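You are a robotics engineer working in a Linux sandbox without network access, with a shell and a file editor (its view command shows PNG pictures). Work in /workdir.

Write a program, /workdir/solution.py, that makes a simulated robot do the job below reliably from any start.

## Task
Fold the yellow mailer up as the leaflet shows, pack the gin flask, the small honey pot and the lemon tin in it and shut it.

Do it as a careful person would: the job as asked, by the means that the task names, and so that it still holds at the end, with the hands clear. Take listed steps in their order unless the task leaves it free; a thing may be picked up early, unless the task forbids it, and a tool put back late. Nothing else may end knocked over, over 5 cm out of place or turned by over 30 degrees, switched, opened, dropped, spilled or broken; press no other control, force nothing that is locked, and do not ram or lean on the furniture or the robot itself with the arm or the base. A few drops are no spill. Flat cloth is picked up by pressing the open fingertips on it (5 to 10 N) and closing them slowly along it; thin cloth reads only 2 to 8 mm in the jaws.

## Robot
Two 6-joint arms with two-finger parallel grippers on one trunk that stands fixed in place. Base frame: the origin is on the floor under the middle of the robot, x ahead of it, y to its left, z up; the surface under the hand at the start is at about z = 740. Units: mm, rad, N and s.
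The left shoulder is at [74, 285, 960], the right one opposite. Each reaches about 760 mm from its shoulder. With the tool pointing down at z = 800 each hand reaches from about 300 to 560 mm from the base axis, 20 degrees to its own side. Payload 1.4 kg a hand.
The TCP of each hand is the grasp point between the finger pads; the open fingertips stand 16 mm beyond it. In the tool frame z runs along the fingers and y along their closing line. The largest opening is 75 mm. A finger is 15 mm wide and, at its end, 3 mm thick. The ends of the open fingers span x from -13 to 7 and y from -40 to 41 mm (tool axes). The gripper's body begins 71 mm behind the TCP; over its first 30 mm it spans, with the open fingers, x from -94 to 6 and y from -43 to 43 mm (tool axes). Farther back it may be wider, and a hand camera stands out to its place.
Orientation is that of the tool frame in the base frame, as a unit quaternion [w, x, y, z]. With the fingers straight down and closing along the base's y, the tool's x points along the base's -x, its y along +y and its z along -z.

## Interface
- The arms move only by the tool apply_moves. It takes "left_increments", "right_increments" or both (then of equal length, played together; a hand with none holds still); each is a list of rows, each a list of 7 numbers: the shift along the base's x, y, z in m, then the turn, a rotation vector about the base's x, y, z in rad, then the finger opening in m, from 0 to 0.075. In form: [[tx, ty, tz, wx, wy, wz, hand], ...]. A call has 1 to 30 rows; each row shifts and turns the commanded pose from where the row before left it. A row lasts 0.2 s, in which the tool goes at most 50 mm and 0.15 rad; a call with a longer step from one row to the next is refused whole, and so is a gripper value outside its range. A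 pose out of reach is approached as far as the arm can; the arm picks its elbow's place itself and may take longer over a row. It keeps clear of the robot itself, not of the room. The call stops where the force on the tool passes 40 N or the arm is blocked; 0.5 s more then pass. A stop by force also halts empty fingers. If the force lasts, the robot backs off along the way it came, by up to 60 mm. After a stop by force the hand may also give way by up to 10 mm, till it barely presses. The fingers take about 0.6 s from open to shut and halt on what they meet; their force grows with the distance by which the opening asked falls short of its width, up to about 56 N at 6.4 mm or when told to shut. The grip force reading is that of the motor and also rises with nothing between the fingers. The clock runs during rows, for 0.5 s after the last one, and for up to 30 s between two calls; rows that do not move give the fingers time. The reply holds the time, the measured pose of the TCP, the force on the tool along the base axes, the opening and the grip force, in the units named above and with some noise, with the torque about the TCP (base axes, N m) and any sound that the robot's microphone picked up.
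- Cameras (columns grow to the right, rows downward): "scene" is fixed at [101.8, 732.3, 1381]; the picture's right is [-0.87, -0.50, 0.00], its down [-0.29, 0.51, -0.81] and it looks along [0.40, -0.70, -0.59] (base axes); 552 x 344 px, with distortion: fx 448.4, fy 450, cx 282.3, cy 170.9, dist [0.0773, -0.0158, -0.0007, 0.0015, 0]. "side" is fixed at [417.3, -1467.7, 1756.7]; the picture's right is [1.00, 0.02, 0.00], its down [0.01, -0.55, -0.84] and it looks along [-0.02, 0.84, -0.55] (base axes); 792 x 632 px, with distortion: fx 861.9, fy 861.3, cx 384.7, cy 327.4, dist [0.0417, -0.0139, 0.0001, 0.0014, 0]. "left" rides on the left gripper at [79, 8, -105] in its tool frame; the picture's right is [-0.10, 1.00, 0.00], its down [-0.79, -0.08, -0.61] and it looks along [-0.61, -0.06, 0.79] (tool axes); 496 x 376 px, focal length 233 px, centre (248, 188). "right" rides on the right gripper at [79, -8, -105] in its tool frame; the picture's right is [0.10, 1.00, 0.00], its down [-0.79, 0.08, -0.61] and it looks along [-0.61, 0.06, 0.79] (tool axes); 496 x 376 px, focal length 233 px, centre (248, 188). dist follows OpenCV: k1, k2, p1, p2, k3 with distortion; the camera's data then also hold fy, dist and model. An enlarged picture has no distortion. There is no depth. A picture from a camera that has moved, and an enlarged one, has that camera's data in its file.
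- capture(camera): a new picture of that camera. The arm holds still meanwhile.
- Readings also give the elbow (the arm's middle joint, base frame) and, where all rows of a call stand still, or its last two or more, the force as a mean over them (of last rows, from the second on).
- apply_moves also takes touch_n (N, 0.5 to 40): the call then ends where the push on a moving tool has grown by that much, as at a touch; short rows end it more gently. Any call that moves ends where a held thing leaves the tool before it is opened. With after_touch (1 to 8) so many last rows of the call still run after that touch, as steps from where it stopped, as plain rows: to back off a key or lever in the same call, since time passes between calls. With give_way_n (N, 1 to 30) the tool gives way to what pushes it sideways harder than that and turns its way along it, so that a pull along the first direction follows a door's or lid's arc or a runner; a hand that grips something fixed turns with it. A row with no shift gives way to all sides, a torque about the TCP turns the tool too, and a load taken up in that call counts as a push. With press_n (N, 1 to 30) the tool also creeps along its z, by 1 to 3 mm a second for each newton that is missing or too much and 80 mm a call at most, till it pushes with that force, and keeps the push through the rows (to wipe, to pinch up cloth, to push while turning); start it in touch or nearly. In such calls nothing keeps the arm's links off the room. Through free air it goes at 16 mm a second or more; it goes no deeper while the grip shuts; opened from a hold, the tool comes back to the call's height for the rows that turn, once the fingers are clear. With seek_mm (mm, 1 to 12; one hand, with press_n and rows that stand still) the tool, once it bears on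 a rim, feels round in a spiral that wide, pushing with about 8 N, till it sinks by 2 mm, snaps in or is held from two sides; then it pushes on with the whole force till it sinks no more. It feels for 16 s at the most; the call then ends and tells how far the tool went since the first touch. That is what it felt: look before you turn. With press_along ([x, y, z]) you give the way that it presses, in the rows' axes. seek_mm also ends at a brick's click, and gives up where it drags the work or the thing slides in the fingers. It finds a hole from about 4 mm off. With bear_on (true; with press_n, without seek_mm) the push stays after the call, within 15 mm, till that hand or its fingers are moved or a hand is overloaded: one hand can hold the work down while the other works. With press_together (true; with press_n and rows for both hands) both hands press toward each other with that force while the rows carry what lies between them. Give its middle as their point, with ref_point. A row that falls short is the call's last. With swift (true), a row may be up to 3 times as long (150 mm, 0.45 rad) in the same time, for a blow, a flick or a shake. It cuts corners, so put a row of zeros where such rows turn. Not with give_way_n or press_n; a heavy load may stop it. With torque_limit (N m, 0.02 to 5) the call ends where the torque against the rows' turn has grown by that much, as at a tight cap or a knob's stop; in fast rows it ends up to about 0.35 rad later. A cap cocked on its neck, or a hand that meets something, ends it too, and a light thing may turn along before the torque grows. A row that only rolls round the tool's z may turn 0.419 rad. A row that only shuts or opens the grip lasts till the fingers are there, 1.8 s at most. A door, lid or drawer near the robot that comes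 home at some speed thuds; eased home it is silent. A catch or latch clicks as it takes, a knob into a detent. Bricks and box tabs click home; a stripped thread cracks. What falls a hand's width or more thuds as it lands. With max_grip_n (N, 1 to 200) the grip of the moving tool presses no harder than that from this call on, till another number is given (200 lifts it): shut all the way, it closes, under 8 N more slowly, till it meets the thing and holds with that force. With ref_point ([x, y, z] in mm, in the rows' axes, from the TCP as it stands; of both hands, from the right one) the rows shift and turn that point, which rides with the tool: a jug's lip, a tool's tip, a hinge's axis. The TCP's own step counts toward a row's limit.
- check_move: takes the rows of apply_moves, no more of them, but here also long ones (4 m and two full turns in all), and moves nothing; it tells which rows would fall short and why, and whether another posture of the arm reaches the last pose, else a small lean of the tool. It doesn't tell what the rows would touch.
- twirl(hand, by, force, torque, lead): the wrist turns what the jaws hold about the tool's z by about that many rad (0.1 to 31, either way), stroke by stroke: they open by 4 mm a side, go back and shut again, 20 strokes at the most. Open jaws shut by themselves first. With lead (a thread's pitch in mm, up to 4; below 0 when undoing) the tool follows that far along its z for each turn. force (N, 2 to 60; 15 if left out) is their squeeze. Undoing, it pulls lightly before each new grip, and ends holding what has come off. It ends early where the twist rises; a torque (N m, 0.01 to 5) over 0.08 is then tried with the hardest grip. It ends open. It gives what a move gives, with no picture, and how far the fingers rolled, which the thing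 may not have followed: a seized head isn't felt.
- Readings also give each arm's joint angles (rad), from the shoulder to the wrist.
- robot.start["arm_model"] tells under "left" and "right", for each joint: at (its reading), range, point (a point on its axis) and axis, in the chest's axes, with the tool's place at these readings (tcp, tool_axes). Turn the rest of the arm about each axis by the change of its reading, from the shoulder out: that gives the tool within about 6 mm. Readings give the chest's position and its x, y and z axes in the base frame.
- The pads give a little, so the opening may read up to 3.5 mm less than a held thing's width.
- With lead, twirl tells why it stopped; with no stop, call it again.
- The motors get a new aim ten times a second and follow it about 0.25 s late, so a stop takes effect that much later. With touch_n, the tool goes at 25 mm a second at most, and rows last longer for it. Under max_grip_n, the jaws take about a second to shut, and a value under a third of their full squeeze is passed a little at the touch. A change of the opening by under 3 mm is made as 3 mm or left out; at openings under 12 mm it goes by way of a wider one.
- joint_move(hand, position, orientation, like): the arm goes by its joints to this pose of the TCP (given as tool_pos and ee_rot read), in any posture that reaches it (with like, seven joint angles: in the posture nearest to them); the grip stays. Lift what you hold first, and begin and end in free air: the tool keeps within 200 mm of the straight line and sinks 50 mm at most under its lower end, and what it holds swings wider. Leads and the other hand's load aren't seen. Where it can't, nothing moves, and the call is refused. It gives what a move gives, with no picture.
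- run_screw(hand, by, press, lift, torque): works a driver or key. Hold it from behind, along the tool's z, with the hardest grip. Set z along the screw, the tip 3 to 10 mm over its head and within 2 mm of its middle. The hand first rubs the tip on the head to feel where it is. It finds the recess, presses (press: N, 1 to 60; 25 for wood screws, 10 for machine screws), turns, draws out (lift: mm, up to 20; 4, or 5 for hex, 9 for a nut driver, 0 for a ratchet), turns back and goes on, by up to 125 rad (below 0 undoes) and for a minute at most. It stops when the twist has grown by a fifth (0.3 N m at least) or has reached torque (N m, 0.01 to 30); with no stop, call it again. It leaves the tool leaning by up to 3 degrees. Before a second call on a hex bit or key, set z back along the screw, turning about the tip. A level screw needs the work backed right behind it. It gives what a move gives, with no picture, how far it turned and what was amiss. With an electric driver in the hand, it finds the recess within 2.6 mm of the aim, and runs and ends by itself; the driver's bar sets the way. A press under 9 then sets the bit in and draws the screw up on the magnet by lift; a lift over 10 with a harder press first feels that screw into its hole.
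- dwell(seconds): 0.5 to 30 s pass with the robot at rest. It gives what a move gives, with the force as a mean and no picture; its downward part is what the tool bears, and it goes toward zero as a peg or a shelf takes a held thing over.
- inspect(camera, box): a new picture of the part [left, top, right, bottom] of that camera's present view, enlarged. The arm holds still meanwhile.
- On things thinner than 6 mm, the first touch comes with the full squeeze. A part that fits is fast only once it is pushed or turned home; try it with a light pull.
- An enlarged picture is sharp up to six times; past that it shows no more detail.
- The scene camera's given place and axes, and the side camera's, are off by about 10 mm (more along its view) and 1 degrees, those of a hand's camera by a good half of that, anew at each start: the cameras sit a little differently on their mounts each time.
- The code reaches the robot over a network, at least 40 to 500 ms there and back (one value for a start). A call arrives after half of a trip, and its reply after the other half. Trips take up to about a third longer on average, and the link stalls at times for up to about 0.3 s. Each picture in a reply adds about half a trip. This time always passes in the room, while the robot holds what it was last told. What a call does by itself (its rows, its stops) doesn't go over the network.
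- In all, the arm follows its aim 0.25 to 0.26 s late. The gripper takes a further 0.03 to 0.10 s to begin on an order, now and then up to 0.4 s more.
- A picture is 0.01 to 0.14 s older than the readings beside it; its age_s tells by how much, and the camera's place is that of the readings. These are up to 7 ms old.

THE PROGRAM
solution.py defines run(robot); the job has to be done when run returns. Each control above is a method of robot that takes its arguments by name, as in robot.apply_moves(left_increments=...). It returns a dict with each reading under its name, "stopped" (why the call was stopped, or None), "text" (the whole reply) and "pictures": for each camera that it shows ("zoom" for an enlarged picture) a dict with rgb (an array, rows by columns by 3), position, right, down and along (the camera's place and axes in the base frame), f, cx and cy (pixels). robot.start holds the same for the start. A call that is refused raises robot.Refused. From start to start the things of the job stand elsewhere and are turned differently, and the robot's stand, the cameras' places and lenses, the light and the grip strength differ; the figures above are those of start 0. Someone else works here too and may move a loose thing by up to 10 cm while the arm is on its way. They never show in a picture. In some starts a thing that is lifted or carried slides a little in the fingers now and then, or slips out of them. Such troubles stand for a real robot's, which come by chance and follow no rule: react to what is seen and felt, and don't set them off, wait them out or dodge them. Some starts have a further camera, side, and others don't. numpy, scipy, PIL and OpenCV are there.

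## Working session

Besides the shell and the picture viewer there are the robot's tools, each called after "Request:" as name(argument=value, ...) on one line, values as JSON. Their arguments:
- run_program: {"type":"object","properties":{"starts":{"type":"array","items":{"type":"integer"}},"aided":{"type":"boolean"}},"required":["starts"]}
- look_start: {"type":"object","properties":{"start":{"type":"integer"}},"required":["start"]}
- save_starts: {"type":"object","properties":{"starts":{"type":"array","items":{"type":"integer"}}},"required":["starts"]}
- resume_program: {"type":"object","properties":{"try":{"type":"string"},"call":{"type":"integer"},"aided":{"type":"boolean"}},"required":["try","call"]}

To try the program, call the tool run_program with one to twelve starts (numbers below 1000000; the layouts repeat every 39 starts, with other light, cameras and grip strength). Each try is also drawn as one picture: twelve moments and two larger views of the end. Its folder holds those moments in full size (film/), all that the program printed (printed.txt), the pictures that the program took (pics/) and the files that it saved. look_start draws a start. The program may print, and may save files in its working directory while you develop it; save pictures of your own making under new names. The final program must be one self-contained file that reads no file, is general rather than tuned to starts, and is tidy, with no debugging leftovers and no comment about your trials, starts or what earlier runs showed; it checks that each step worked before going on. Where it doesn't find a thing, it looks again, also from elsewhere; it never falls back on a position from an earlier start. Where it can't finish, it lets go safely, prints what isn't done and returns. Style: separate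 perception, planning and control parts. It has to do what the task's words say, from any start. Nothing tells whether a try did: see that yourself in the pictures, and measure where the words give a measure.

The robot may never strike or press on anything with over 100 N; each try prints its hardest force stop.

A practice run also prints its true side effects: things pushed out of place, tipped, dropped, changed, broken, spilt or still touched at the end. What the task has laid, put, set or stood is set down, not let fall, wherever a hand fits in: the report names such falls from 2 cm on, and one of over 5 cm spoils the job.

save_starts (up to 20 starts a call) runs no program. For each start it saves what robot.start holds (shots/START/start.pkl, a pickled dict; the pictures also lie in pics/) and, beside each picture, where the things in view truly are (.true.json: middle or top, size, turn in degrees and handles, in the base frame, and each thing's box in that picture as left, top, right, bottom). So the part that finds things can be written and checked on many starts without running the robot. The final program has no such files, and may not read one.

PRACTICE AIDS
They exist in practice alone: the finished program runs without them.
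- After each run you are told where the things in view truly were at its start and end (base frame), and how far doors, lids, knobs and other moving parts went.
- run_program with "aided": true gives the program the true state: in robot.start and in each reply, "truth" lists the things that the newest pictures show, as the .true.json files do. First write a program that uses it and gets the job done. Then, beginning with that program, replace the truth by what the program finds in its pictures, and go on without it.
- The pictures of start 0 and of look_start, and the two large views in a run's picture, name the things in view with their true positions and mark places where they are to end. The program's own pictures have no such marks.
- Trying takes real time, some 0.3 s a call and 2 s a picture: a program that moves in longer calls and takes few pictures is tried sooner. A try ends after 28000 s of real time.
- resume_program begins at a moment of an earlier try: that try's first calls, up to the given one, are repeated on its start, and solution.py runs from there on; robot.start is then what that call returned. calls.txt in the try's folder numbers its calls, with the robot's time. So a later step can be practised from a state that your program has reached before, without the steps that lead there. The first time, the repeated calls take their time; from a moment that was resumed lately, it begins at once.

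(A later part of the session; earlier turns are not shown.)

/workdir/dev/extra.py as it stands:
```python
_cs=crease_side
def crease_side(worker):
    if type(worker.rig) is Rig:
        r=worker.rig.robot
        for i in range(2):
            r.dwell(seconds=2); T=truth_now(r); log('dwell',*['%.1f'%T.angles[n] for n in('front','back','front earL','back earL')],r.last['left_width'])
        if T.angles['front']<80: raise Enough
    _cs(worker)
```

```bash
cd /workdir; cat src/30_mailer.py src/42_track.py; sed -n 1,140p src/50_plan.py
```

```text
# ======================================================================================
# Models: the mailer and the things that go in it
# ======================================================================================

CARD = 3.0
SPRUNG = 46  # where a wall that was folded square comes to rest by itself
ENDS = {RIGHT: 'R', LEFT: 'L'}
LOCKED = {'outer': 90, 'top': 81, 'inner': 99, 'front ear': 90, 'back ear': 90}


def mailer_panels():
    """Each panel of the flat blank: parent, point and axis of its crease, and outline.

    The mailer's frame lies in the middle of its base, x toward the right wall, y toward the lid.
    """
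    def whole(half):
        return half + [(-x, y) for x, y in half[::-1]]

    ear = [(90, 57.4), (136, 57.4), (139, 60.8), (139, 93), (114.5, 108), (90, 109.3)]
    wing = [(82, 114), (92, 117), (102.5, 125.3), (129.6, 158.3), (129.6, 192.7), (82, 209.6)]
    tuck = [(76.6, 216.7), (76.6, 249), (75, 256.5), (70.7, 263), (64.2, 267.3), (56.6, 268.8)]
    panels = {
        'base': (None, (0, 0), (1, 0), whole([(93.3, -54), (93.3, 54)])),
        'front': ('base', (0, -54), (-1, 0), whole([(90, -54), (90, -111.2), (10.5, -111.2), (7.4, -103.8), (1, -100.7)])),
        'back': ('base', (0, 54), (1, 0), whole([(90, 54), (90, 112)])),
        'lid': ('back', (0, 112), (1, 0), whole([(82, 112), (82, 216.7)])),
        'tuck': ('lid', (0, 216.7), (1, 0), whole(tuck))}
    for side, end in ENDS.items():
        for name, parent, crease, outline in (
                ('front ear', 'front', 90, [(x, -y) for x, y in ear]),
                ('back ear', 'back', 90, ear),
                ('outer', 'base', 93.3, [(93.3, -55.2), (151.3, -55.2), (151.3, 55.2), (93.3, 55.2)]),
                ('top', 'outer' + end, 151.3, [(151.3, -51.2), (158.2, -51), (158.2, 51), (151.3, 51.2)]),
                ('inner', 'top' + end, 158.2, [(158.2, -51), (213, -48.3), (213, 48.3), (158.2, 51)]),
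                ('wing', 'lid', 82, wing)):
            panels[name + end] = (parent, (side * crease, 0), (0, -side), [(side * x, y) for x, y in outline])
    return {name: (parent, vec(*point, 0), vec(*axis, 0), np.array([(x, y, 0.) for x, y in outline]))
            for name, (parent, point, axis, outline) in panels.items()}


PANELS = mailer_panels()
CREASES = list(PANELS)[1:]
EARS = [name for name in CREASES if 'ear' in name]


def panel_grid(outline):
    """Points spread evenly over a panel."""
    cells = itertools.product(*(np.arange(a + 6, b, 22) for a, b in zip(outline.min(0)[:2], outline.max(0)[:2])))
    return np.array([(*cell, 0) for cell in cells if cv2.pointPolygonTest(outline[:, :2].astype('f4'), cell, False) > 0])


GRIDS = {name: panel_grid(panel[3]) for name, panel in PANELS.items()}


def lineage(name):
    """The panel and all that it hangs on, down to the base."""
    return [] if name == 'base' else [name] + lineage(PANELS[name][0])


def folded(name, angles):
    """Axes and origin, in the mailer's frame, of a panel's flat coordinates at these crease angles."""
    parent, point, axis, _ = PANELS[name]
    if parent is None:
        return np.eye(3), np.zeros(3)
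    turn, origin = folded(parent, angles)
    fold = about(axis, angles.get(name, 0))
    return turn @ fold, origin + turn @ (point - fold @ point)


@dataclass
class Mailer:
    """Where the mailer lies, how far each crease is folded, and at which ends the side wall has clicked home."""
    x: float
    y: float
    yaw: float
    angles: dict = field(default_factory=lambda: dict.fromkeys(CREASES, 0.))
    locked: tuple = ()

    @property
    def centre(self):
        return vec(self.x, self.y, TABLE + CARD / 2)

    @property
    def turn(self):
        return about(Z, self.yaw)

    @property
    def pose(self):
        return vec(self.x, self.y, self.yaw)

    def at(self, x, y, yaw):
        return replace(self, x=x, y=y, yaw=yaw, angles=dict(self.angles))

    def bent(self, angles):
        return replace(self, angles={**self.angles, **angles})

    def held(self):
        """The creases that no longer change, and their angles: those that the locked sides hold, and folded wings."""
        held = {name + ENDS[end]: angle for end in self.locked for name, angle in LOCKED.items()}
        if len(self.locked) == 2:
            held.update({'wing' + mark: 92 for mark in ENDS.values() if self.angles['wing' + mark] > 72}, front=89.5, back=89.5)
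        return held

    def local(self, points):
        return (points - self.centre) @ self.turn

    def frames(self):
        """Axes and origin of every panel's flat coordinates in the base frame."""
        frames = {'base': (self.turn, self.centre)}
        for name in CREASES:
            parent, point, axis, _ = PANELS[name]
            turn, origin = frames[parent]
            fold = about(axis, self.angles[name])
            frames[name] = turn @ fold, origin + turn @ (point - fold @ point)
        return frames

    def outlines(self):
        return [PANELS[name][3] @ turn.T + origin for name, (turn, origin) in self.frames().items()]

    def grid(self):
        return np.vstack([GRIDS[name] @ turn.T + origin for name, (turn, origin) in self.frames().items()])

    def rim(self):
        """Points round all panels, for keeping the card clear of other things."""
        return np.vstack([np.vstack([o, (o + np.roll(o, 1, 0)) / 2]) for o in self.outlines()] + [self.grid()])

    def blocks(self):
        blocks = []
        for name, (turn, origin) in self.frames().items():
            low, high = PANELS[name][3].min(0), PANELS[name][3].max(0)
            blocks.append(Block(name, origin + turn @ (low + high) / 2, (high - low + CARD * Z) / 2, turn))
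        return blocks


SIZES = {'flask': vec(108, 54, 23), 'pot': vec(41, 41, 33), 'tin': vec(52, 52, 19)}


@dataclass
class Thing:
    """One of the things to pack, by the middle of its foot; the flask's cap points along its yaw."""
    name: str
    x: float
    y: float
    yaw: float = 0.
    floor: float = TABLE

    @property
    def foot(self):
        return vec(self.x, self.y, self.floor)

    @property
    def size(self):
        return SIZES[self.name]

    def block(self):
        return Block(self.name, self.foot + self.size[2] / 2 * Z, self.size / 2, about(Z, self.yaw))


def leaflet_block(x, y, yaw, width=420):
    """The leaning leaflet and its prop, by the corner on the counter at the robot's right."""
    turn = about(Z, yaw) @ about(Y, 36)
    half = vec(70, width / 2, 165)
    return Block('leaflet', vec(x, y, TABLE) + turn @ half, half, turn)


# ======================================================================================
# Perception: following the mailer as it is folded
# ======================================================================================

def doubts(mailer, shift=3., crease=3.):
    """How far the pose (by one shift, or one along either axis) and the folded creases may be from what is thought."""
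    raised, held, (x, y) = mailer.angles['back'] > 20, mailer.held(), np.broadcast_to(shift, 2)
    creases = {name: crease if abs(angle) > 3 else crease / 3 for name, angle in mailer.angles.items()
               if name not in held and (abs(angle) > 3 or raised and 'lid' in lineage(name))}
    return dict(x=x, y=y, yaw=max(x, y) / 2, **creases)


def explained(mailer, options, views):
    """For each set of crease angles, how much yellow (mm2) it explains, less the rest that it would cover."""
    moved = np.array([any(name in lineage(panel) for name in options[0]) for panel in PANELS])
    shapes = [list(itertools.compress(mailer.bent(option).outlines(), moved)) for option in options]
    still = list(itertools.compress(mailer.outlines(), ~moved))
    total = np.zeros(len(options))
    for view in views:
        evidence = view.evidence * (1 - view.silhouette(still)) * (view.depth(mailer.centre) / view.focal) ** 2
        total += [evidence[view.silhouette(shape) > 0].sum() for shape in shapes]
    return total


def rethink(mailer, views):
    """Refold, crease by crease, whatever the views clearly show to stand otherwise."""
    def best(options):
        changes = np.array([max(abs(angle - mailer.angles[name]) for name, angle in option.items()) for option in options])
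        cost = np.minimum(15 * changes, 150) + changes * (10 if options[0].keys() & {'front', 'back'} else 2)
        return mailer.bent(options[np.argmax(explained(mailer, options, views) - cost)])

    for name in CREASES:
        if name.startswith('outer') and name not in mailer.held():
            chain = [name, 'top' + name[-1], 'inner' + name[-1]]
            shapes = [[mailer.angles[link] for link in chain], (0, 0, 0), (0, 16, 0), (45, 45, 0), (50, 48, 58), (15, 25, 60)]
            mailer = best([dict(zip(chain, shape)) for shape in shapes])
        if name == 'lid' and len(mailer.locked) == 2:
            pairs = [(mailer.angles['lid'], mailer.angles['tuck']), *itertools.product(range(0, 91, 10), range(0, 89, 22))]
            mailer = best([{'lid': lid, 'tuck': tuck} for lid, tuck in pairs])
        if name not in mailer.held():
            most = 110 if 'ear' in name or 'wing' in name else 63 if name in ('front', 'back') else 90
            mailer = best([{name: angle} for angle in (mailer.angles[name], *range(0, most + 1, 9))])
    return mailer.bent(mailer.held())


def reconstruct(mailer, views):
    """The mailer's pose and all its creases, from views of the whole of it; gives the fit."""
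    fit = Fit(mailer, doubts(mailer, 7, 7), views, wobble=2)
    if fit.quality < 0.55:
        moved, _ = search_mailer(mailer, views, (130, 130, 45))
        fit = max(fit, Fit(moved, doubts(moved, 7, 7), views, wobble=2), key=lambda each: each.found)
    for _ in range(2):
        refolded = rethink(fit.mailer, views)
        if refolded.angles == fit.mailer.angles:
            break
        fit = Fit(refolded, doubts(refolded, 4, 5), views, wobble=2)
    if not mailer.locked:
        fit.mailer = fit.mailer.bent({wall: SPRUNG for wall in ('front', 'back') if fit.mailer.angles[wall] > SPRUNG + 15})
    return fit

# ======================================================================================
# Planning: what stands where, and free ways between
# ======================================================================================

@dataclass
class World:
    """All that is known about the counter."""
    mailer: Mailer = None
    things: dict = field(default_factory=dict)
    fixtures: list = field(default_factory=list)
    counter: tuple = (150., 900., -700., 700.)
    packed: dict = field(default_factory=dict)
    slipped: dict = field(default_factory=dict)

    def unpacked(self):
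        return [name for name in SIZES if name not in self.packed]

    def on_counter(self, points, margin):
        front, back, right, left = self.counter
        x, y = points[..., 0], points[..., 1]
        return (x > front + margin) & (x < back - margin) & (y > right + margin) & (y < left - margin)

    def solids(self, mailer=True, but=None):
        blocks = self.fixtures + [thing.block() for name, thing in self.things.items() if name != but]
        return blocks + (self.mailer.blocks() if mailer and self.mailer else [])


def clearance(centres, radii, blocks):
    """For each set of spheres, the gap to the nearest block."""
    if not blocks:
        return np.full(centres.shape[:-2], 1e3)
    turns = np.array([block.turn for block in blocks], 'f4')
    origins = np.array([block.centre @ block.turn for block in blocks], 'f4').ravel()
    halves = np.array([block.half for block in blocks], 'f4').ravel()
    local = centres.reshape(-1, 3).astype('f4') @ np.hstack(turns) - origins
    outside = np.maximum(np.abs(local) - halves, 0).reshape(*centres.shape[:-1], -1, 3)
    return (np.sqrt(np.einsum('...i,...i', outside, outside).min(-1)) - radii).min(-1)


def arm_gap(a, b):
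    """The gap between the hulls of the two arms, less what the robot keeps free round the wrists."""
    radii = RADII + 11 * (HULL[:, 0] > 0)
    squares = (a * a).sum(-1)[..., :, None] + (b * b).sum(-1)[..., None, :] - 2 * a @ np.swapaxes(b, -1, -2)
    return (np.sqrt(np.maximum(squares, 0)) - radii[:, None] - radii).min((-1, -2))


def body_gap(arm, q):
    """At these joint readings, the hand's gap to the zones round trunk and shoulder that the robot keeps it out of."""
    place, turn = arm.pose(q)
    centres, radii = place[..., None, :] + arm.guard[:, :3] @ np.swapaxes(turn, -1, -2), arm.guard[:, 3]
    column = (norm(centres[..., :2] - arm.foot[:2]) - radii).min(-1) - 88
    return np.minimum(column, clearance(centres, radii, [GUARDED]) - 5)


def counter_gap(centres):
    """How far all of a hand but its fingers is above the counter."""
    return (centres[..., ~FINGER, 2] - RADII[~FINGER]).min(-1) - TABLE - 2


class Router:
    """Finds a way for one arm, straight in its joints or over a few stops, that touches nothing."""
    MARGIN = 14
    LEVERS = vec(420, 450, 350, 230, 190, 90)
    LOW, HIGH = Arm.LOW + vec(0.05, 0.05, 0.45, 0.05, 0.25, 0.05), Arm.HIGH - vec(0.05, 0.05, 0.05, 0.05, 0.25, 0.05)

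    def __init__(self, arm, offsets, width, blocks, other, load=None):
        self.arm, self.offsets, self.width, self.blocks, self.other, self.load = arm, offsets, width, blocks, other, load
        self.ends = self.tight = None

    def gaps(self, q):
        centres = self.arm.spheres(q, self.width)
        gap = np.minimum(clearance(centres, RADII, self.blocks), (centres[..., 2] - RADII).min(-1) - TABLE)
        if self.load:
            carried = self.load.spheres(*self.arm.pose(q))
            gap = np.minimum(gap, clearance(carried[..., :3], carried[..., 3], self.blocks))
            gap = np.minimum(gap, (carried[..., 2] - carried[..., 3]).min(-1) - TABLE)
        return np.minimum(gap, np.minimum(body_gap(self.arm, q - self.offsets), arm_gap(centres, self.other) - 8) + 6)

    def line(self, a, b):
        count = int(np.abs(b - a) @ self.LEVERS / 26) + 1
        return a + (b - a) * np.linspace(0, 1, count + 1)[:, None]

    def reach(self, a, b):
        """How far the arm gets on the line from a to b; the margin is waived near the ends of the route."""
        q = self.line(a, b)
        away = norm(self.arm.pose(q)[0][:, None] - self.ends)
        free = self.gaps(q) >= np.minimum(self.MARGIN, (self.tight - 2 + 0.2 * away).min(1))
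        return b if free.all() else q[max(free.argmin() - 1, 0)]

    def route(self, start, end):
        """The stops, as joint angles, on a way from start to end; or None."""
        ends = np.array([start, end])
        (self.ends, turns), self.tight = self.arm.pose(ends), self.gaps(ends)
        if self.reach(start, end) is end:
            return [end]
        trees = [[start]], [[end]]
        for tree, place, turn in zip(trees, self.ends, turns):
            shifts = [h * Z - d * turn[:, 2] for d, h in ((0, 50), (0, 130), (60, 0), (60, 70), (120, 0))]
            stops, room = self.arm.solve(place + np.array(shifts), np.array([turn] * len(shifts)))
            tree += [tree[0] + [self.reach(tree[0][0], stop)] for stop in stops[room > 0.02]]
        pairs = sorted(itertools.product(*trees), key=lambda pair: self.length(pair[0] + pair[1][::-1]))
        stops = next((a + b[::-1] for a, b in pairs[:20] if self.reach(a[-1], b[-1]) is b[-1]), None) or self.search(trees)
        return stops and self.shorten(stops)[1:]

    def length(self, stops):
        return norm(np.diff(stops, axis=0) * self.LEVERS).sum()

    def search(self, trees):
        """Grow branches from both ends until they meet."""
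        def nearest(tree, q):
            return tree[int(norm((vec(*(branch[-1] for branch in tree)) - q) * self.LEVERS).argmin())]

        random = np.random.default_rng(0)
        for k in range(900):
            tree, other = trees[k % 2], trees[1 - k % 2]
            aim = np.clip(tree[random.integers(len(tree))][-1] + 0.3 * random.normal(size=6), self.LOW, self.HIGH)
            branch = nearest(tree, aim)
            tree.append(branch + [self.reach(branch[-1], aim)])
            meeting = nearest(other, tree[-1][-1])
            if self.reach(tree[-1][-1], meeting[-1]) is meeting[-1]:
                return (tree[-1] + meeting[::-1])[::1 - 2 * (k % 2)]
        return None

    def shorten(self, stops):
        """Pull each stop toward its neighbours as far as the way stays free, or leave it out."""
        for _ in range(3):
            kept = stops[:1]
            for stop, after in zip(stops[1:-1], stops[2:]):
                if self.reach(kept[-1], after) is not after:
                    pulled = (stop + share * ((kept[-1] + after) / 2 - stop) for share in (0.5, 0.2))
                    kept.append(next((q for q in pulled if self.reach(kept[-1], q) is q and self.reach(q, after) is after), stop))
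            stops = kept + stops[-1:]
        return stops


def viewpoints(arm, target, turns, distances):
    """Hand poses whose camera sees the target in the free upper part of its picture."""
    turns = np.array([turn for turn in turns for _ in distances])
    reach = np.tile(distances, len(turns) // len(distances))[:, None]
```

```bash
cd /workdir; cat dev/hooks.py; cat dev/st.py; cat dev/ed.py; ls runs/138_start154 | head -20
```

```text
exec(open('/workdir/dev/truth.py').read())
LOG=[None]; DATA={'views':[],'moves':[],'fits':[]}; DEV={'tf':None}
OPT=eval(open('/workdir/dev/opt.py').read())
def log(*a):
    if LOG[0] is None: LOG[0]=open('log.txt','w')
    print_(*a,file=LOG[0],flush=True)
import builtins; print_=builtins.print
def print(*a): log('PRINT',*a)
class Spy:
    def __init__(s,r): s.r=r; s.start=r.start; s.Refused=r.Refused; s.last=r.start; s.n=0; s.truth={}; s.fresh={}; s.note(r.start)
    def note(s,r): s.fresh={t['name']:t for t in r.get('truth',[])}; s.truth.update(s.fresh)
    def __getattr__(s,k):
        def f(**kw):
            s.n+=1; r=getattr(s.r,k)(**kw); s.last=r; s.note(r)
            if r.get('stopped') or 'short by' in r['text']: log(s.n,'STOP',(r['stopped'] or '')[8:75],[l[l.rfind('('):] for l in r['text'].split('\n') if 'short by' in l][:1],caller()); DATA['moves'].append((r['text'],r['left_joint angles'],r['right_joint angles'],r['left_width'],r['right_width']))
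            for l in r['text'].split('\n'):
                if l.startswith('heard'): log(s.n,l)
            return r
        return f
def caller():
    return '<'.join(f'{f.name}:{f.lineno}' for f in traceback.extract_stack()[::-1] if f.name in globals() and f.name not in('caller','run','view','look','log','together','play','_run') and f.name[0]!='<')[:70]
def ab(n): return {'front ear':'fe','back ear':'be','outer':'o','top':'t','inner':'i','wing':'w'}.get(n[:-1],n[:-1])+n[-1]
def truth_now(spy):
    T=spy.truth
    if 'yellow mailer' not in T or DEV['tf'] is None: return None
    M=true_mailer(T); F=spy.fresh; num=0j
    for n,t in F.items():
        if n in SHORT and PANELS[SHORT[n]][0]=='base': num+=complex(t['pivot'][0]-M.x,t['pivot'][1]-M.y)*complex(*PANELS[SHORT[n]][1][:2]).conjugate()
    if abs(num): M.yaw+=0.5*wrap(np.degrees(np.angle(num))-M.yaw)
    p=DEV['tf'](M.centre); return M.at(p[0],p[1],M.yaw+DEV['dy'])
def compare(rig,tol=5):
    T=truth_now(rig.robot); M=rig.world.mailer
    if T is None: return ''
    fresh={SHORT[n] for n in rig.robot.fresh if n in SHORT}
    return 'err%s '%np.r_[T.local(M.centre)[:2],wrap(M.yaw-T.yaw)]+' '.join(f'{ab(n)}={M.angles[n]:.0f}/{T.angles[n]:.0f}' for n in CREASES if n in fresh and abs(M.angles[n]-T.angles[n])>tol)
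def state(rig,names=None):
    T=truth_now(rig.robot)
    if T is None: T=rig.world.mailer
    return ' '.join(f'{ab(n)}={a:.0f}' for n,a in T.angles.items() if (abs(a)>2.5 if names is None else ab(n) in names))
def cheat(rig):
    T=truth_now(rig.robot)
    if T is not None and OPT.get('cheat'):
        rig.world.mailer.angles.update({SHORT[n]:t['now'] for n,t in rig.robot.fresh.items() if n in SHORT})
        if OPT['cheat']>1: rig.world.mailer=rig.world.mailer.at(*T.pose)
_view=Rig.view
def view(s,side,picture=None):
    picture=picture or s.robot.capture(camera=NAMES[side])['pictures'][NAMES[side]]
    v=_view(s,side,picture); T=truth_now(s.robot); M=s.world.mailer
    pic={k:(cv2.imencode('.png',a)[1] if k=='rgb' else a) for k,a in picture.items()}
    DATA['views'].append(dict(side=side,pic=pic,width=v.width,slack=s.hands[side].slack.copy(),other=v.obstacles,T=T and (*T.pose,T.angles),M=M and (*M.pose,dict(M.angles)),
        things={n:(t.x,t.y,t.yaw,t.floor) for n,t in s.world.things.items()},tt={n:(*DEV['tf'](s.robot.truth[t]['centre']),s.robot.truth[t]['yaw']+90+DEV['dy'],s.robot.truth[t].get('tilt')) for n,t in TN.items() if T and t in s.robot.truth},
        cal=s.hands[side].calibration.value.copy(),n=s.robot.n,who=caller())); return v
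Rig.view=view
_Fit=Fit.__init__
def fit_init(s,*a,**k): _Fit(s,*a,**k); DEV['fit']=s
Fit.__init__=fit_init
_look=Rig.look
def look(s,side,unsure,shift=3.,free=False):
    before=s.world.mailer; tip=s.hands[side].tip()
    try: _look(s,side,unsure,shift,free)
    finally:
        f=DEV['fit']; log(f"  {s.robot.n} v{len(DATA['views'])-1} look {caller().split('<')[0].split(':')[0][:10]} {NAMES[side][0]} q{f.quality:.2f}/{f.expected} d{np.r_[before.local(f.mailer.centre)[:2],wrap(f.mailer.yaw-before.yaw)]} tip{(s.hands[side].tip()-tip)@before.turn}",compare(s)) if OPT.get('looks',1) or f.quality<.6 else 0; cheat(s)
Rig.look=look
_play=Rig.play
def play(s,plans,goals,hold,free,options):
    _play(s,plans,goals,hold,free,options); st=[f for f in traceback.extract_stack()[::-1] if f.name in globals() and f.name not in('play','together')]
    DATA.setdefault('cmd',[]).extend((s.robot.n,k,free,h.command.copy(),h.joints.copy(),h.push,s.robot.last[h.name+'_wrist_torque'],h.goal.force,h.goal.place-h.tip(),st[0].name) for k,h in s.hands.items() if k in plans)
    if any(f.name==OPT.get('stop') for f in st): raise Enough
    if (st[0].name in OPT.get('trace',()) or st[0].name=='follow' and st[1].name in OPT.get('trace',())) and not free:
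        M=s.world.mailer; T=truth_now(s.robot) or M; old=DEV.setdefault('ang',{}); ch={n:a for n,a in T.angles.items() if abs(a-old.get(n,0))>=OPT.get('fine',1.5)}; old.update(ch)
        box=np.r_[M.local(T.centre)[:2],wrap(T.yaw-M.yaw)]; mv=norm(box-old.get('box',0))>2
        if mv: old['box']=box
        I=lambda v:','.join('%.0f'%a for a in v)
        log('  .',s.robot.n,st[0].name[:8],*[f"{NAMES[k][0]} {I(M.local(s.hands[k].tip()))} lag {I((s.hands[k].goal.place-s.hands[k].tip())@M.turn)} w{s.hands[k].width:.1f}" for k in plans],'box '+I(box) if mv else '',*[f'{ab(n)}={a:.{int("fine" in OPT)}f}' for n,a in ch.items()])
        if OPT.get('shot')==s.robot.n: pass
Rig.play=play
_calibrate=calibrate
def calibrate(m,views):
    m=_calibrate(m,views); spy=DEV['spy']
    if m and 'yellow mailer' in spy.truth:
        T=true_mailer(spy.truth,True); DEV['frame']=(m.centre,T.centre,m.yaw-T.yaw); frame()
    return m
def frame():
    a,b,dy=DEV['frame']; DEV['dy']=dy; DEV['tf']=lambda p:a+about(Z,dy)@(vec(*p)-b)
def describe(k): return k.func.__name__+' '+' '.join(f'{a[0]}={np.round(b[-1]) if a=="poses" else np.round([b.x,b.y]) if a=="target" else np.round(b) if isinstance(b,(tuple,float)) else b}' for a,b in k.keywords.items())
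def save(rig):
    w=rig.world; d=dict(mailer=(*w.mailer.pose,w.mailer.angles,w.mailer.locked),things=[vars(t) for t in w.things.values()],fixtures=[vars(b) for b in w.fixtures],counter=w.counter,done=w.packed,frame=DEV.get('frame'),truth=rig.robot.truth,
        hands={s:({k:v for k,v in vars(h).items() if k not in('arm','calibration','goal')},vars(h.goal),(h.calibration.value,h.calibration.information)) for s,h in rig.hands.items()},base=DEV.get('base',0))
    pickle.dump(d,open(f's{rig.robot.n}.pkl','wb')); DATA['world']=d
def restore(rig,f):
    d=pickle.load(open(f,'rb')); rig.world=World(Mailer(*d['mailer']),{t['name']:Thing(**t) for t in d['things']},[Block(**b) for b in d['fixtures']],d['counter'],d['done'])
    if len(d['mailer'])==4: rig.world.mailer.locked=tuple(e for e,m in ENDS.items() if d['mailer'][3]['top'+m]+d['mailer'][3]['inner'+m]>160)
    for s,(a,g,c) in d['hands'].items(): h=rig.hands[s]; vars(h).update(a); h.goal=Goal(**g); h.calibration.value,h.calibration.information=c
    rig.robot.truth={**d['truth'],**rig.robot.truth}
    if d['frame']: DEV['frame']=d['frame']; frame()
class Enough(BaseException): pass
_plan=plan
def plan(rig,work):
    save(rig); t=time.process_time()
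    if work.name==OPT.get('until') or DEV.get('setbacks',0)>=OPT.get('setbacks',99): raise Enough
    k=_plan(rig,work); log(f'{rig.robot.n} DO',describe(k),'%.1fs'%(time.process_time()-t)); return k
_survey=survey
def survey(rig):
    if rig.robot.start['clock']>5:
        import glob
        def off(f):
            try: d=pickle.load(open(f,'rb'))
            except Exception: return 9
            return sum(norm(d['hands'][k][0]['joints']-rig.hands[k].joints) for k in NAMES)
        f=min([f for r in OPT['resume'] for f in glob.glob(f'/workdir/runs/{r}*/s*.pkl')],key=off); log('RESUME',f,'%.4f'%off(f))
        restore(rig,f); rig.robot.n=int(f.split('/s')[-1][:-4])
    else:
        _survey(rig); w=rig.world; log(rig.robot.n,'SURVEY',w.mailer.pose,vec(*w.counter),[(b.centre-b.turn@b.half)[:2] for b in w.fixtures[1:]],things(rig))
def things(rig):
    T=rig.robot.truth
    return ' '.join(f"{n}:{t.foot[:2].round()}"+(f"e{norm((t.foot-DEV['tf'](T[TN[n]]['centre']))[:2]):.0f}" if DEV['tf'] and TN[n] in T else '') for n,t in rig.world.things.items())
def inbox(rig):
    T=truth_now(rig.robot); U=rig.robot.truth
    return ' '.join(f"{n}{T.local(DEV['tf'](U[TN[n]]['centre'])).round()}"+(f"y{wrap(U[TN[n]]['yaw']+90+DEV['dy']-T.yaw):.0f}" if n=='flask' else '')+('' if TN[n] in rig.robot.fresh else '?') for n in rig.world.packed) if T else ''
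_take_stock=take_stock
def take_stock(rig):
    _take_stock(rig); f=DEV['fit']; log(f" {rig.robot.n} v{len(DATA['views'])-1} STOCK q{f.quality:.2f}",rig.world.mailer.pose.round(),compare(rig),'|',state(rig,None if len(rig.world.mailer.locked)<2 else ('lid','tuck','wR','wL')),inbox(rig)); cheat(rig)
_let_go=let_go
def let_go(rig):
    DEV['setbacks']=DEV.get('setbacks',0)+1; log('   at',[f'{f.name}:{f.lineno}' for f in traceback.extract_tb(sys.exc_info()[2])][1:5],state(rig))
    if DEV['setbacks']>=OPT.get('setbacks',99) and OPT.get('freeze'): raise Enough
    _let_go(rig)
if OPT.get("extra"): exec(open("/workdir/dev/extra.py").read())
_run=run
def run(robot):
    t=time.process_time(); spy=DEV['spy']=Spy(robot)
    try: _run(spy)
    except Enough: pass
    except Exception: log(traceback.format_exc()[-1500:])
    log('END calls',spy.n,'cpu %.0f'%(time.process_time()-t),'clock',spy.last.get('clock')); pickle.dump(DATA,open('data.pkl','wb'))
exec(open('/workdir/dev/sim.py').read().split("if __name__")[0])
def saved(run,n=None):
    fs=sorted(glob.glob(f'/workdir/runs/{run}/s*.pkl'),key=lambda f:int(f.split('/s')[-1][:-4]))
    d=pickle.load(open(fs[0] if n is None else fs[-1] if n<0 else f'/workdir/runs/{run}/s{n}.pkl','rb')); rig=Rig(Fake(0))
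    rig.world=World(Mailer(*d['mailer']),{t['name']:Thing(**t) for t in d['things']},[Block(**b) for b in d['fixtures']],d['counter'],d['done'])
    for s,(a,g,c) in d['hands'].items(): h=rig.hands[s]; vars(h).update(a); h.goal=Goal(**g); h.calibration.value,h.calibration.information=c
    return Dry(rig)
def why(r,sk,pose=None,things=(),caution=0):
    try: sk(Rehearsal(r,pose,things,caution)); return 'ok'
    except Infeasible as e: return str(e)[-24:]+' '+'<'.join(f.name[:10] for f in traceback.extract_tb(e.__traceback__)[1:4])
def finish(r,name,verbose=False):
    out=[]; t0=time.time()
    for i in range(60):
        try:
            for s in NAMES: step_back(r,s)
            w=next_work(r)
            if not w: break
            sk=plan(r,w); out.append(describe(sk)); sk(r)
        except Setback as e: out.append('FAIL '+w.name+': '+str(e)+' '+'<'.join(f.name[:10] for f in traceback.extract_tb(e.__traceback__)[1:4])); break
    print(name,'cpu %.0f'%(time.time()-t0),'n',len(out),'sl',sum('slide' in o for o in out),'pk',sum('park' in o for o in out),r.world.mailer.pose.round(),out[-1] if out and ('FAIL' in out[-1] or 's=1 s=35 t=14' not in out[-1]) else '',flush=True)
    if verbose: print('\n'.join('   '+o for o in out))
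if __name__=='__main__' and len(sys.argv)>2:
    for run in sys.argv[2:]:
        run,*n=run.split(':'); finish(saved(run,*map(int,n)),run,sys.argv[1]=='v')
def sub(f,a,b,n=1):
    f='/workdir/src/'+f; s=open(f).read(); assert s.count(a)==n,(f,a,s.count(a)); open(f,'w').write(s.replace(a,b))
def cut(f,a,b,new):
    f='/workdir/src/'+f; s=open(f).read(); i=s.index(a); j=s.index(b,i) if b else len(s); open(f,'w').write(s[:i]+new+s[j:])
calls.txt
data.pkl
film
film.png
log.txt
pics
printed.txt
s104.pkl
s123.pkl
s141.pkl
s156.pkl
s172.pkl
s190.pkl
s205.pkl
s239.pkl
s319.pkl
s335.pkl
s388.pkl
s405.pkl
s431.pkl
```

```bash
cd /workdir; cat dev/lib.py; grep -n "q0.[0-4]" runs/13[0-8]_start*/log.txt | cut -c1-170 | tail -30
```

```text
import glob,pickle,json,time,sys
exec(''.join(open(f).read() for f in sorted(glob.glob('/workdir/src/*.py'))))
np.set_printoptions(precision=1,suppress=True,linewidth=220)
def start(k): return pickle.load(open(f'/workdir/shots/{k%39}/start.pkl','rb'))
def truths(k):
    T={}
    for f in glob.glob(f'/workdir/shots/{k%39}/pics/*.true.json'): T.update({t['name']:t for t in json.load(open(f))['things']})
    return T
class Fake:
    """perfect robot without pictures"""
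    class Refused(Exception): pass
    def __init__(s,k): s.start=start(k); s.r=dict(s.start); s.rows=0
    def apply_moves(s,**kw):
        for side,h in NAMES.items():
            if h+'_increments' in kw:
                A=ARMS[side]; p,R=A.pose(np.array(s.r[h+'_joint angles'])[A.JOINTS]); p=p-16*R[:,2]
                for r in kw[h+'_increments']: p=p+1000*np.array(r[:3]); R=rotation_of(np.array(r[3:6]))@R; s.rows+=1
                s.r[h+'_joint angles']=np.insert(A.solve(p+16*R[:,2],R)[0],2,0); s.r[h+'_width']=r[6]*1000
        return s.r
    def capture(s,camera): return s.start
exec(open('/workdir/dev/truth.py').read())
def load(run):
    D=pickle.load(open(glob.glob(f'/workdir/runs/{run}/data.pkl')[0],'rb')); C={s:Calibration(ARMS[s]) for s in NAMES}
    for v in D['views']:
        if 'slack' not in v:
            q=View(v['pic'],C[v['side']],0,75,v['other']).q; m=min((m for m in D['moves'] if m[0]==NAMES[v['side']]),key=lambda m:norm(m[2]-q)); v['slack']=m[3]*(norm(m[2]-q)<.02)
    return D,C,[View(v['pic'],C[v['side']],v['slack'],v['width'],v['other']) for v in D['views']]
def calibrated(k):
    D,C,V=load(f'094_start{k}'); m,c,n=pickle.load(open('/workdir/dev/cal094.pkl','rb'))[k]; M=Mailer(*m); T=true_mailer(D['views'][-1]['truth'],True)
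    for s in C: C[s].value=c[s]
    for v,a in zip(V,n): v.nudge=a; v.aim(); v.mask()
    return D,V,M,(lambda p:M.centre+about(Z,M.yaw-T.yaw)@(vec(*p)-T.centre)),M.yaw-T.yaw
def views_of(run):
    D=pickle.load(open(glob.glob(f'/workdir/runs/{run}*/data.pkl')[0],'rb')); V=[]
    for d in D['views']:
        c=Calibration(ARMS[d['side']]); c.value=d['cal']; v=View({**d['pic'],'rgb':cv2.imdecode(d['pic']['rgb'],1)},c,d['slack'],d['width'],d['other'])
        v.T=d['T'] and Mailer(*d['T']); v.M=d['M'] and Mailer(*d['M']); v.d=d; V.append(v)
    return V
runs/136_start103/log.txt:27:  292 v73 look pinch_ear l q0.31/77 d[ 3.1 -7.1  1.3] tip[0. 0. 0.] err[-27.4   4.6  -3.7] 
runs/136_start103/log.txt:33:  316 v78 look pinch_ear l q0.27/81 d[ 3.  -2.3  3.4] tip[0. 0. 0.] err[-26.6   5.8  -3. ] tR=38/19 tL=24/14
runs/136_start103/log.txt:38:  349 v84 look stand_wall r q0.28/123 d[-2.2 -0.3  0.3] tip[0. 0. 0.] err[-2.8  0.6  0.1] front=88/44 tR=12/19
runs/136_start103/log.txt:43:  374 v89 look pinch_ear l q0.31/78 d[ 2.5 -6.9  1.1] tip[0. 0. 0.] err[-23.4   6.5  -2.6] beL=84/90
runs/136_start51/log.txt:30:  361 v77 look stow l q0.44/50 d[ 1.3 -0.5 -0.1] tip[0. 0. 0.] err[ 0.3 -0.3 -0. ] 
runs/136_start65/log.txt:31:  358 v76 look stow l q0.15/4 d[ 0.   0.8 -0.1] tip[0. 0. 0.] err[ 1.3 -0.4 -0.2] 
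runs/136_start65/log.txt:45:  482 v100 look drag r q0.47/178 d[ 1.8  1.6 -0.8] tip[0. 0. 0.] err[ 0.4 -2.4  0.6] 
runs/136_start73/log.txt:32:  390 v82 look stow l q0.45/47 d[ 2.9 -0.6  0.1] tip[0. 0. 0.] err[ 1.1 -2.   0.1] 
runs/136_start73/log.txt:37:  428 v89 look drag r q0.32/185 d[-3.7 -0.4  1.1] tip[0. 0. 0.] err[ 3.5  0.6 -0.7] 
runs/136_start74/log.txt:46:  499 v109 look stow l q0.38/42 d[3.9 0.8 0.2] tip[0. 0. 0.] err[0.3 0.9 0.1] 
runs/136_start75/log.txt:42:  517 v103 look stow l q0.43/37 d[ 2.7 -0.6  0.3] tip[0. 0. 0.] err[ 4.2 -5.9 -0.3] 
runs/136_start77/log.txt:31:  379 v80 look stow l q0.30/7 d[ 0.   0.7 -0. ] tip[0. 0. 0.] err[-2.1 -1.1  0. ] 
runs/138_start119/log.txt:74:  310 v70 look stand_wall r q0.27/99 d[ 6.7 -9.6 -1.2] tip[0. 0. 0.] err[-12.2  -5.5  -6.3] front=90/49 beL=81/75
runs/138_start119/log.txt:161:  472 v95 look stow l q0.38/34 d[ 0.9 -1.2 -0.1] tip[0. 0. 0.] err[ 4.9 -6.8  0.1] 
runs/138_start126/log.txt:120:  363 v76 look stow l q0.35/10 d[-0.  -0.4 -0.2] tip[0. 0. 0.] err[-1.5 -2.2 -0.2] 
runs/138_start136/log.txt:129:  410 v83 look stow l q0.40/30 d[4.8 0.2 0.6] tip[0. 0. 0.] err[ 0.7 -2.3  0.5] 
runs/138_start136/log.txt:167:  623 v123 look pinch_wing l q0.49/168 d[-2.8 -1.5 -0.7] tip[0. 0. 0.] err[-1.1 -2.  -1.1] 
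runs/138_start140/log.txt:135:  462 v98 look stow l q0.30/9 d[ 0.   1.6 -0.1] tip[0. 0. 0.] err[-2.  -0.7 -0. ] 
runs/138_start140/log.txt:177:  696 v142 look pinch_wing l q0.44/187 d[-2.6 -2.1  0.5] tip[0. 0. 0.] err[-3.5 -0.4 -0.1] wL=92/101
runs/138_start152/log.txt:198:  720 v152 look pinch_wing l q0.43/184 d[-0.8  0.4  0. ] tip[0. 0. 0.] err[ 1.  -2.4  0.5] wR=92/101 wL=92/101
runs/138_start152/log.txt:204:  746 v156 look pinch_wing l q0.41/180 d[ 1.  -1.3 -0.1] tip[0. 0. 0.] err[ 2.5 -3.8  0.3] 
runs/138_start152/log.txt:205:  755 v157 look pinch_wing r q0.43/175 d[ 4.2 -0.5  0.7] tip[0. 0. 0.] err[ 5.8 -4.1  1.7] 
runs/138_start152/log.txt:210:  775 v160 look pinch_wing l q0.44/181 d[ 0.8 -1.3 -0. ] tip[0. 0. 0.] err[ 2.4 -3.9  0. ] 
runs/138_start152/log.txt:211:  786 v161 look pinch_wing r q0.46/163 d[ 4.9 -0.9  0.7] tip[0. 0. 0.] err[ 6.3 -4.5  1.5] 
runs/138_start154/log.txt:132:  416 v89 look stow l q0.45/38 d[ 2.6 -0.1 -0. ] tip[0. 0. 0.] err[ 1.  -1.1 -0. ] 
runs/138_start154/log.txt:169:  628 v129 look pinch_wing r q0.35/173 d[3.6 1.7 0.6] tip[0. 0. 0.] err[ 0.8 -0.9  0.1] wL=92/101
runs/138_start154/log.txt:174:  641 v132 look pinch_wing r q0.34/175 d[3.6 1.4 0.7] tip[0. 0. 0.] err[ 0.8 -0.5 -0. ] wL=92/101
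runs/138_start154/log.txt:180:  663 v136 look pinch_wing r q0.34/169 d[ 4.  -0.5  0.8] tip[0. 0. 0.] err[-0.4 -0.8 -0.6] 
runs/138_start154/log.txt:185:  676 v139 look pinch_wing l q0.45/165 d[-1.4 -0.7 -0.1] tip[0. 0. 0.] err[-0.7 -1.3  0.1] 
runs/138_start154/log.txt:186:  684 v140 look pinch_wing r q0.33/172 d[4.4 0.1 0.5] tip[0. 0. 0.] err[-0.7 -1.3  0. ] 
```

```bash
cd /workdir; cat dev/show.py; python3 dev/show.py 138_start152 t1.5 156 157; sed -n 190,260p runs/138_start152/log.txt | grep -v "^  \. " | cut -c1-200 | head -50
```

```text
# show.py run k i j ... : views with the true (t) or believed (m) outline or none (n)
exec(open('/workdir/dev/lib.py').read())
V=views_of(sys.argv[1]); k=float(sys.argv[2][1:]); I=list(map(int,sys.argv[3:]))
sheet([draw(V[i],{'t':V[i].T,'m':V[i].M,'n':None}[sys.argv[2][0]],k) for i in I],min(len(I),int(1500//(496*k))))
  681 v144 look pinch_side r q0.73/281 d[3.  0.8 1. ] tip[-0.8  0.2  0.5] err[ 5.1 -1.1  1.4] lid=-5/-10 wR=92/101 wL=57/40
  687 v145 look fold_wing l q0.95/358 d[ 0.6 -0.5 -0.1] tip[-0.6  0.6 -0. ] err[ 2.7 -1.5  0.5] wR=92/101 wL=58/40
 701 v147 STOCK q0.96 [405. -23. -86.] err[ 1.5 -1.9  0. ] wR=92/101 wL=92/101 | lid=-12 tuck=33 wR=101 wL=101 flask[-14.  23.  12.]y1 pot[-30. -27.  18.] tin[ 51. -21.  10.]
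701 DO slide_by_side s=1 e=1 p=46 p=[402.  25. -80.] 1.6s
  705 v148 look pinch_side r q0.67/286 d[ 3.8 -0.1  0.3] tip[0. 0. 0.] err[ 5.3 -2.   0.4] wR=92/101
  710 v149 look drag r q0.66/184 d[ 6.2 -1.  -0.9] tip[0. 0. 0.] err[ 3.8 -4.5  0.7] wR=92/101
 717 v151 STOCK q0.92 [404.  21. -81.] err[ 1.9 -2.8  0.4] wR=92/101 wL=92/101 | lid=-12 tuck=33 wR=101 wL=101 flask[-14.  23.  12.]y2 pot[-31. -26.  18.] tin[ 51. -22.  10.]
717 DO shut_lid s=-1 s=35 t=14 0.3s
  720 v152 look pinch_wing l q0.43/184 d[-0.8  0.4  0. ] tip[0. 0. 0.] err[ 1.  -2.4  0.5] wR=92/101 wL=92/101
  729 v153 look pinch_wing r q0.68/174 d[ 5.  -1.4  0.7] tip[0. 0. 0.] err[ 5.  -3.7  1.5] wR=92/101
PRINT Setback while trying to shut the lid: the left hand cannot reach.
   at ['shut_lid:2487', 'grip_tuck:2440', 'approach:1800', 'travel:1796'] front=90 back=90 lid=-12 tuck=33 feR=90 beR=90 oR=90 tR=80 iR=99 wR=90 feL=90 beL=90 oL=90 tL=82 iL=97 wL=93
 743 v155 STOCK q0.94 [404.  20. -81.] err[ 1.5 -2.5  0.3]  | lid=-12 tuck=33 wR=90 wL=93 flask[-15.  23.  12.]y2 pot[-31. -26.  18.] tin[ 51. -21.  10.]
743 DO shut_lid s=-1 s=35 t=14 0.3s
  746 v156 look pinch_wing l q0.41/180 d[ 1.  -1.3 -0.1] tip[0. 0. 0.] err[ 2.5 -3.8  0.3] 
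  755 v157 look pinch_wing r q0.43/175 d[ 4.2 -0.5  0.7] tip[0. 0. 0.] err[ 5.8 -4.1  1.7] 
PRINT Setback while trying to shut the lid: the left hand cannot reach.
   at ['shut_lid:2487', 'grip_tuck:2440', 'approach:1800', 'travel:1796'] front=90 back=90 lid=-12 tuck=33 feR=90 beR=90 oR=90 tR=80 iR=99 wR=91 feL=90 beL=90 oL=90 tL=82 iL=97 wL=93
 772 v159 STOCK q0.94 [404.  19. -82.] err[ 1.7 -2.6  0.1]  | lid=-12 tuck=33 wR=91 wL=93 flask[-15.  23.  12.]y1 pot[-31. -27.  18.] tin[ 51. -21.  10.]
772 DO shut_lid s=-1 s=42 t=14 0.3s
  775 v160 look pinch_wing l q0.44/181 d[ 0.8 -1.3 -0. ] tip[0. 0. 0.] err[ 2.4 -3.9  0. ] 
  786 v161 look pinch_wing r q0.46/163 d[ 4.9 -0.9  0.7] tip[0. 0. 0.] err[ 6.3 -4.5  1.5] 
  794 v162 look grip_tuck l q0.99/143 d[0.6 3.1 0. ] tip[-0.2 -0.8 -0.8] err[ 5.9 -1.3  1.6] 
 830 v164 STOCK q0.95 [376.   4. -85.] err[ 1.  -2.8 -0.2]  | lid=53 tuck=35 wR=91 wL=93 flask[-16.  24.  12.]y0 pot[-34. -23.  18.] tin[ 51. -18.  10.]
830 DO shut_lid_again s=-1 s=35 t=14 0.1s
  833 v165 look plant_behi r q0.86/148 d[ 0.1 -0.5  0.7] tip[0.1 0.2 0.7] err[ 1.  -3.3  0.7] 
  840 v166 look grip_tuck l q0.98/106 d[-0.   1.7 -1. ] tip[-0.1 -0.3  0. ] err[ 1.  -1.6 -0.3] tuck=29/35
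 863 v168 STOCK q0.99 [379.   4. -88.] err[ 1.3 -2.5  0.1]  | lid=59 tuck=38 wR=91 wL=93 flask[-17.  24.  12.]y0 pot[-33. -23.  18.] tin[ 52. -17.  10.]
863 DO shut_lid_again s=-1 s=35 t=14 0.1s
  866 v169 look plant_behi r q0.72/149 d[-1.   0.2  0.5] tip[0.3 0.  0.4] err[ 0.3 -2.3  0.7] 
  871 v170 look grip_tuck l q0.95/110 d[-0.4  0.6 -0.9] tip[ 0.1 -0.1 -0. ] err[-0.1 -1.7 -0.2] 
 895 v172 STOCK q0.95 [384.   4. -90.] err[ 2.  -2.6  0. ]  | lid=54 tuck=38 wR=91 wL=93 flask[-17.  23.  12.]y1 pot[-33. -25.  18.] tin[ 52. -17.  10.]
895 DO shut_lid_again s=-1 s=42 t=14 0.1s
  898 v173 look plant_behi r q0.67/148 d[-1.   0.2  0.5] tip[0. 0. 0.] err[ 1.  -2.3  0.5] 
  903 v174 look grip_tuck l q0.97/120 d[ 0.1 -0.6 -0.7] tip[-0.2  0.  -0.2] err[ 1.1 -2.9 -0.2] 
 927 v176 STOCK q0.94 [389.   4. -92.] err[ 1.7 -1.9  0.2]  | lid=54 tuck=38 wR=91 wL=93 flask[-17.  23.  12.]y1 pot[-33. -26.  18.] tin[ 52. -16.  10.]
927 DO shut_lid_again s=-1 s=42 t=14 0.1s
  930 v177 look plant_behi r q0.65/150 d[-0.8 -0.4  1. ] tip[0. 0. 0.] err[ 0.9 -2.3  1.3] 
  935 v178 look grip_tuck l q0.98/114 d[-0.2 -0.5 -1. ] tip[-0.1  0.1  0. ] err[ 0.8 -2.8  0.3] 
```

View /workdir/v/a.png

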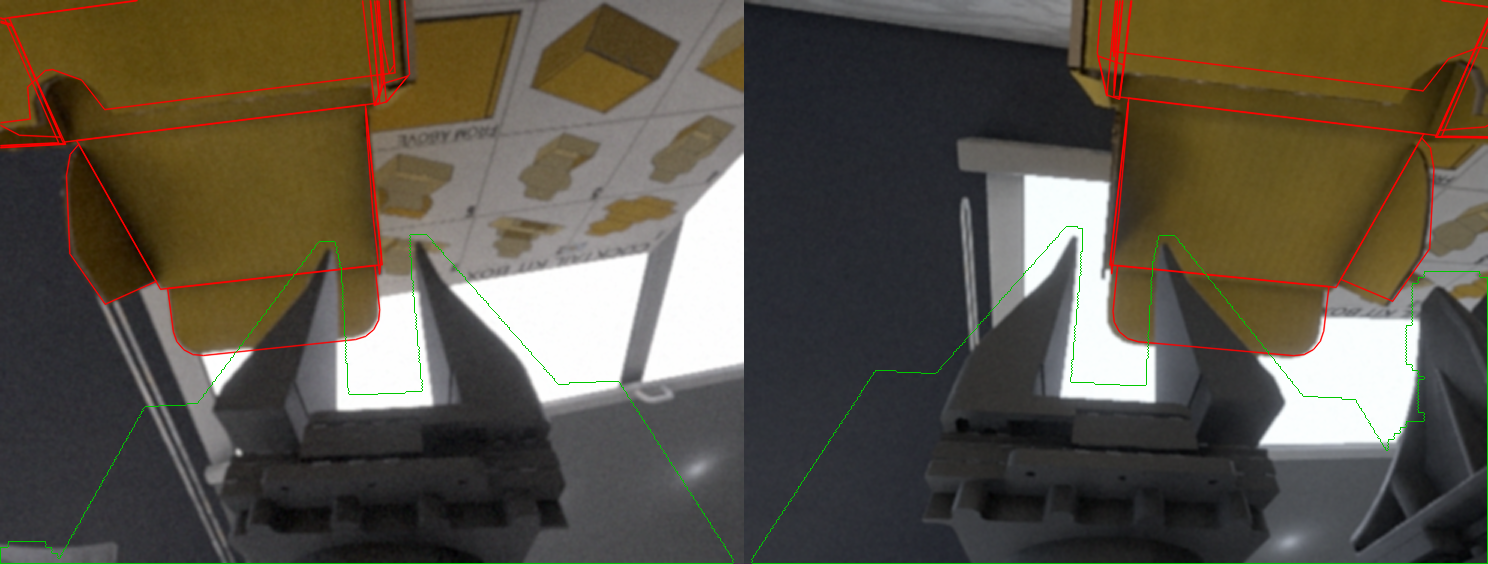

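```bash
cd /workdir; awk '/794 v162/,/895 DO/' runs/138_start152/log.txt | cut -c1-170 | head -60
```

```text
  794 v162 look grip_tuck l q0.99/143 d[0.6 3.1 0. ] tip[-0.2 -0.8 -0.8] err[ 5.9 -1.3  1.6] 
  . 816 lower_li l -6,31,120 lag 9,-7,16 w35.9 box -6,-11,-3 lid=26 tuck=34 iR=99 wR=91 tL=82 iL=97 wL=93
  . 817 lower_li l -5,18,122 lag 8,-8,8 w35.9 box -5,-22,-3
  . 818 lower_li l 1,3,122 lag 3,-6,-2 w35.9 box -1,-31,-5 lid=32
  . 819 lower_li l 2,-14,110 lag 2,-1,-3 w35.9  lid=50
  . 820 lower_li l 1,-27,90 lag 3,5,3 w35.9  lid=72
  . 821 lower_li l 1,-31,78 lag 3,4,2 w35.9  lid=86
  . 822 lower_li l 7,-29,79 lag -3,-1,-13 w35.9 box 3,-28,-4 front=91
  . 823 tuck_in l 5,-42,75 lag -1,-2,-5 w55.4 
  . 824 tuck_in l 6,-44,71 lag -2,-4,-7 w60.5 
  . 825 tuck_in l 6,-45,67 lag -2,-3,-10 w60.5  tuck=29
  . 826 tuck_in l 4,-46,110 lag -0,-2,-0 w60.5  lid=64 tuck=33
 830 v164 STOCK q0.95 [376.   4. -85.] err[ 1.  -2.8 -0.2]  | lid=53 tuck=35 wR=91 wL=93 flask[-16.  24.  12.]y0 pot[-34. -23.  18.] tin[ 51. -18.  10.]
830 DO shut_lid_again s=-1 s=35 t=14 0.1s
  833 v165 look plant_behi r q0.86/148 d[ 0.1 -0.5  0.7] tip[0.1 0.2 0.7] err[ 1.  -3.3  0.7] 
  840 v166 look grip_tuck l q0.98/106 d[-0.   1.7 -1. ] tip[-0.1 -0.3  0. ] err[ 1.  -1.6 -0.3] tuck=29/35
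  . 852 lower_li l 4,-34,80 lag 1,5,-1 w36.3 box -2,6,-2 lid=87 tuck=37
  . 853 lower_li l 4,-36,80 lag 0,6,-14 w36.3  tuck=23
  . 854 tuck_in l -3,-50,64 lag 7,6,6 w56.2  lid=83 tuck=40
  . 855 tuck_in l -2,-51,62 lag 6,3,2 w60.1  lid=86
  . 856 tuck_in l -3,-52,60 lag 7,3,-3 w60.1  tuck=29
  . 857 tuck_in l 4,-47,111 lag 0,-1,-2 w60.1  lid=60 tuck=37
 863 v168 STOCK q0.99 [379.   4. -88.] err[ 1.3 -2.5  0.1]  | lid=59 tuck=38 wR=91 wL=93 flask[-17.  24.  12.]y0 pot[-33. -23.  18.] tin[ 52. -17.  10.]
863 DO shut_lid_again s=-1 s=35 t=14 0.1s
  866 v169 look plant_behi r q0.72/149 d[-1.   0.2  0.5] tip[0.3 0.  0.4] err[ 0.3 -2.3  0.7] 
  871 v170 look grip_tuck l q0.95/110 d[-0.4  0.6 -0.9] tip[ 0.1 -0.1 -0. ] err[-0.1 -1.7 -0.2] 
  . 884 lower_li l 4,-33,80 lag 0,4,-1 w36.3  lid=87
  . 885 lower_li l 4,-34,78 lag 1,5,-12 w35.9  tuck=20
  . 886 tuck_in l -2,-50,62 lag 7,6,7 w55.8  lid=84 tuck=40
  . 887 tuck_in l -2,-51,62 lag 6,4,1 w59.7  lid=86
  . 888 tuck_in l -3,-52,59 lag 7,4,-3 w59.7  tuck=28
  . 889 tuck_in l 4,-47,110 lag -0,-1,-1 w59.7  lid=60 tuck=37
 895 v172 STOCK q0.95 [384.   4. -90.] err[ 2.  -2.6  0. ]  | lid=54 tuck=38 wR=91 wL=93 flask[-17.  23.  12.]y1 pot[-33. -25.  18.] tin[ 52. -17.  10.]
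895 DO shut_lid_again s=-1 s=42 t=14 0.1s
```

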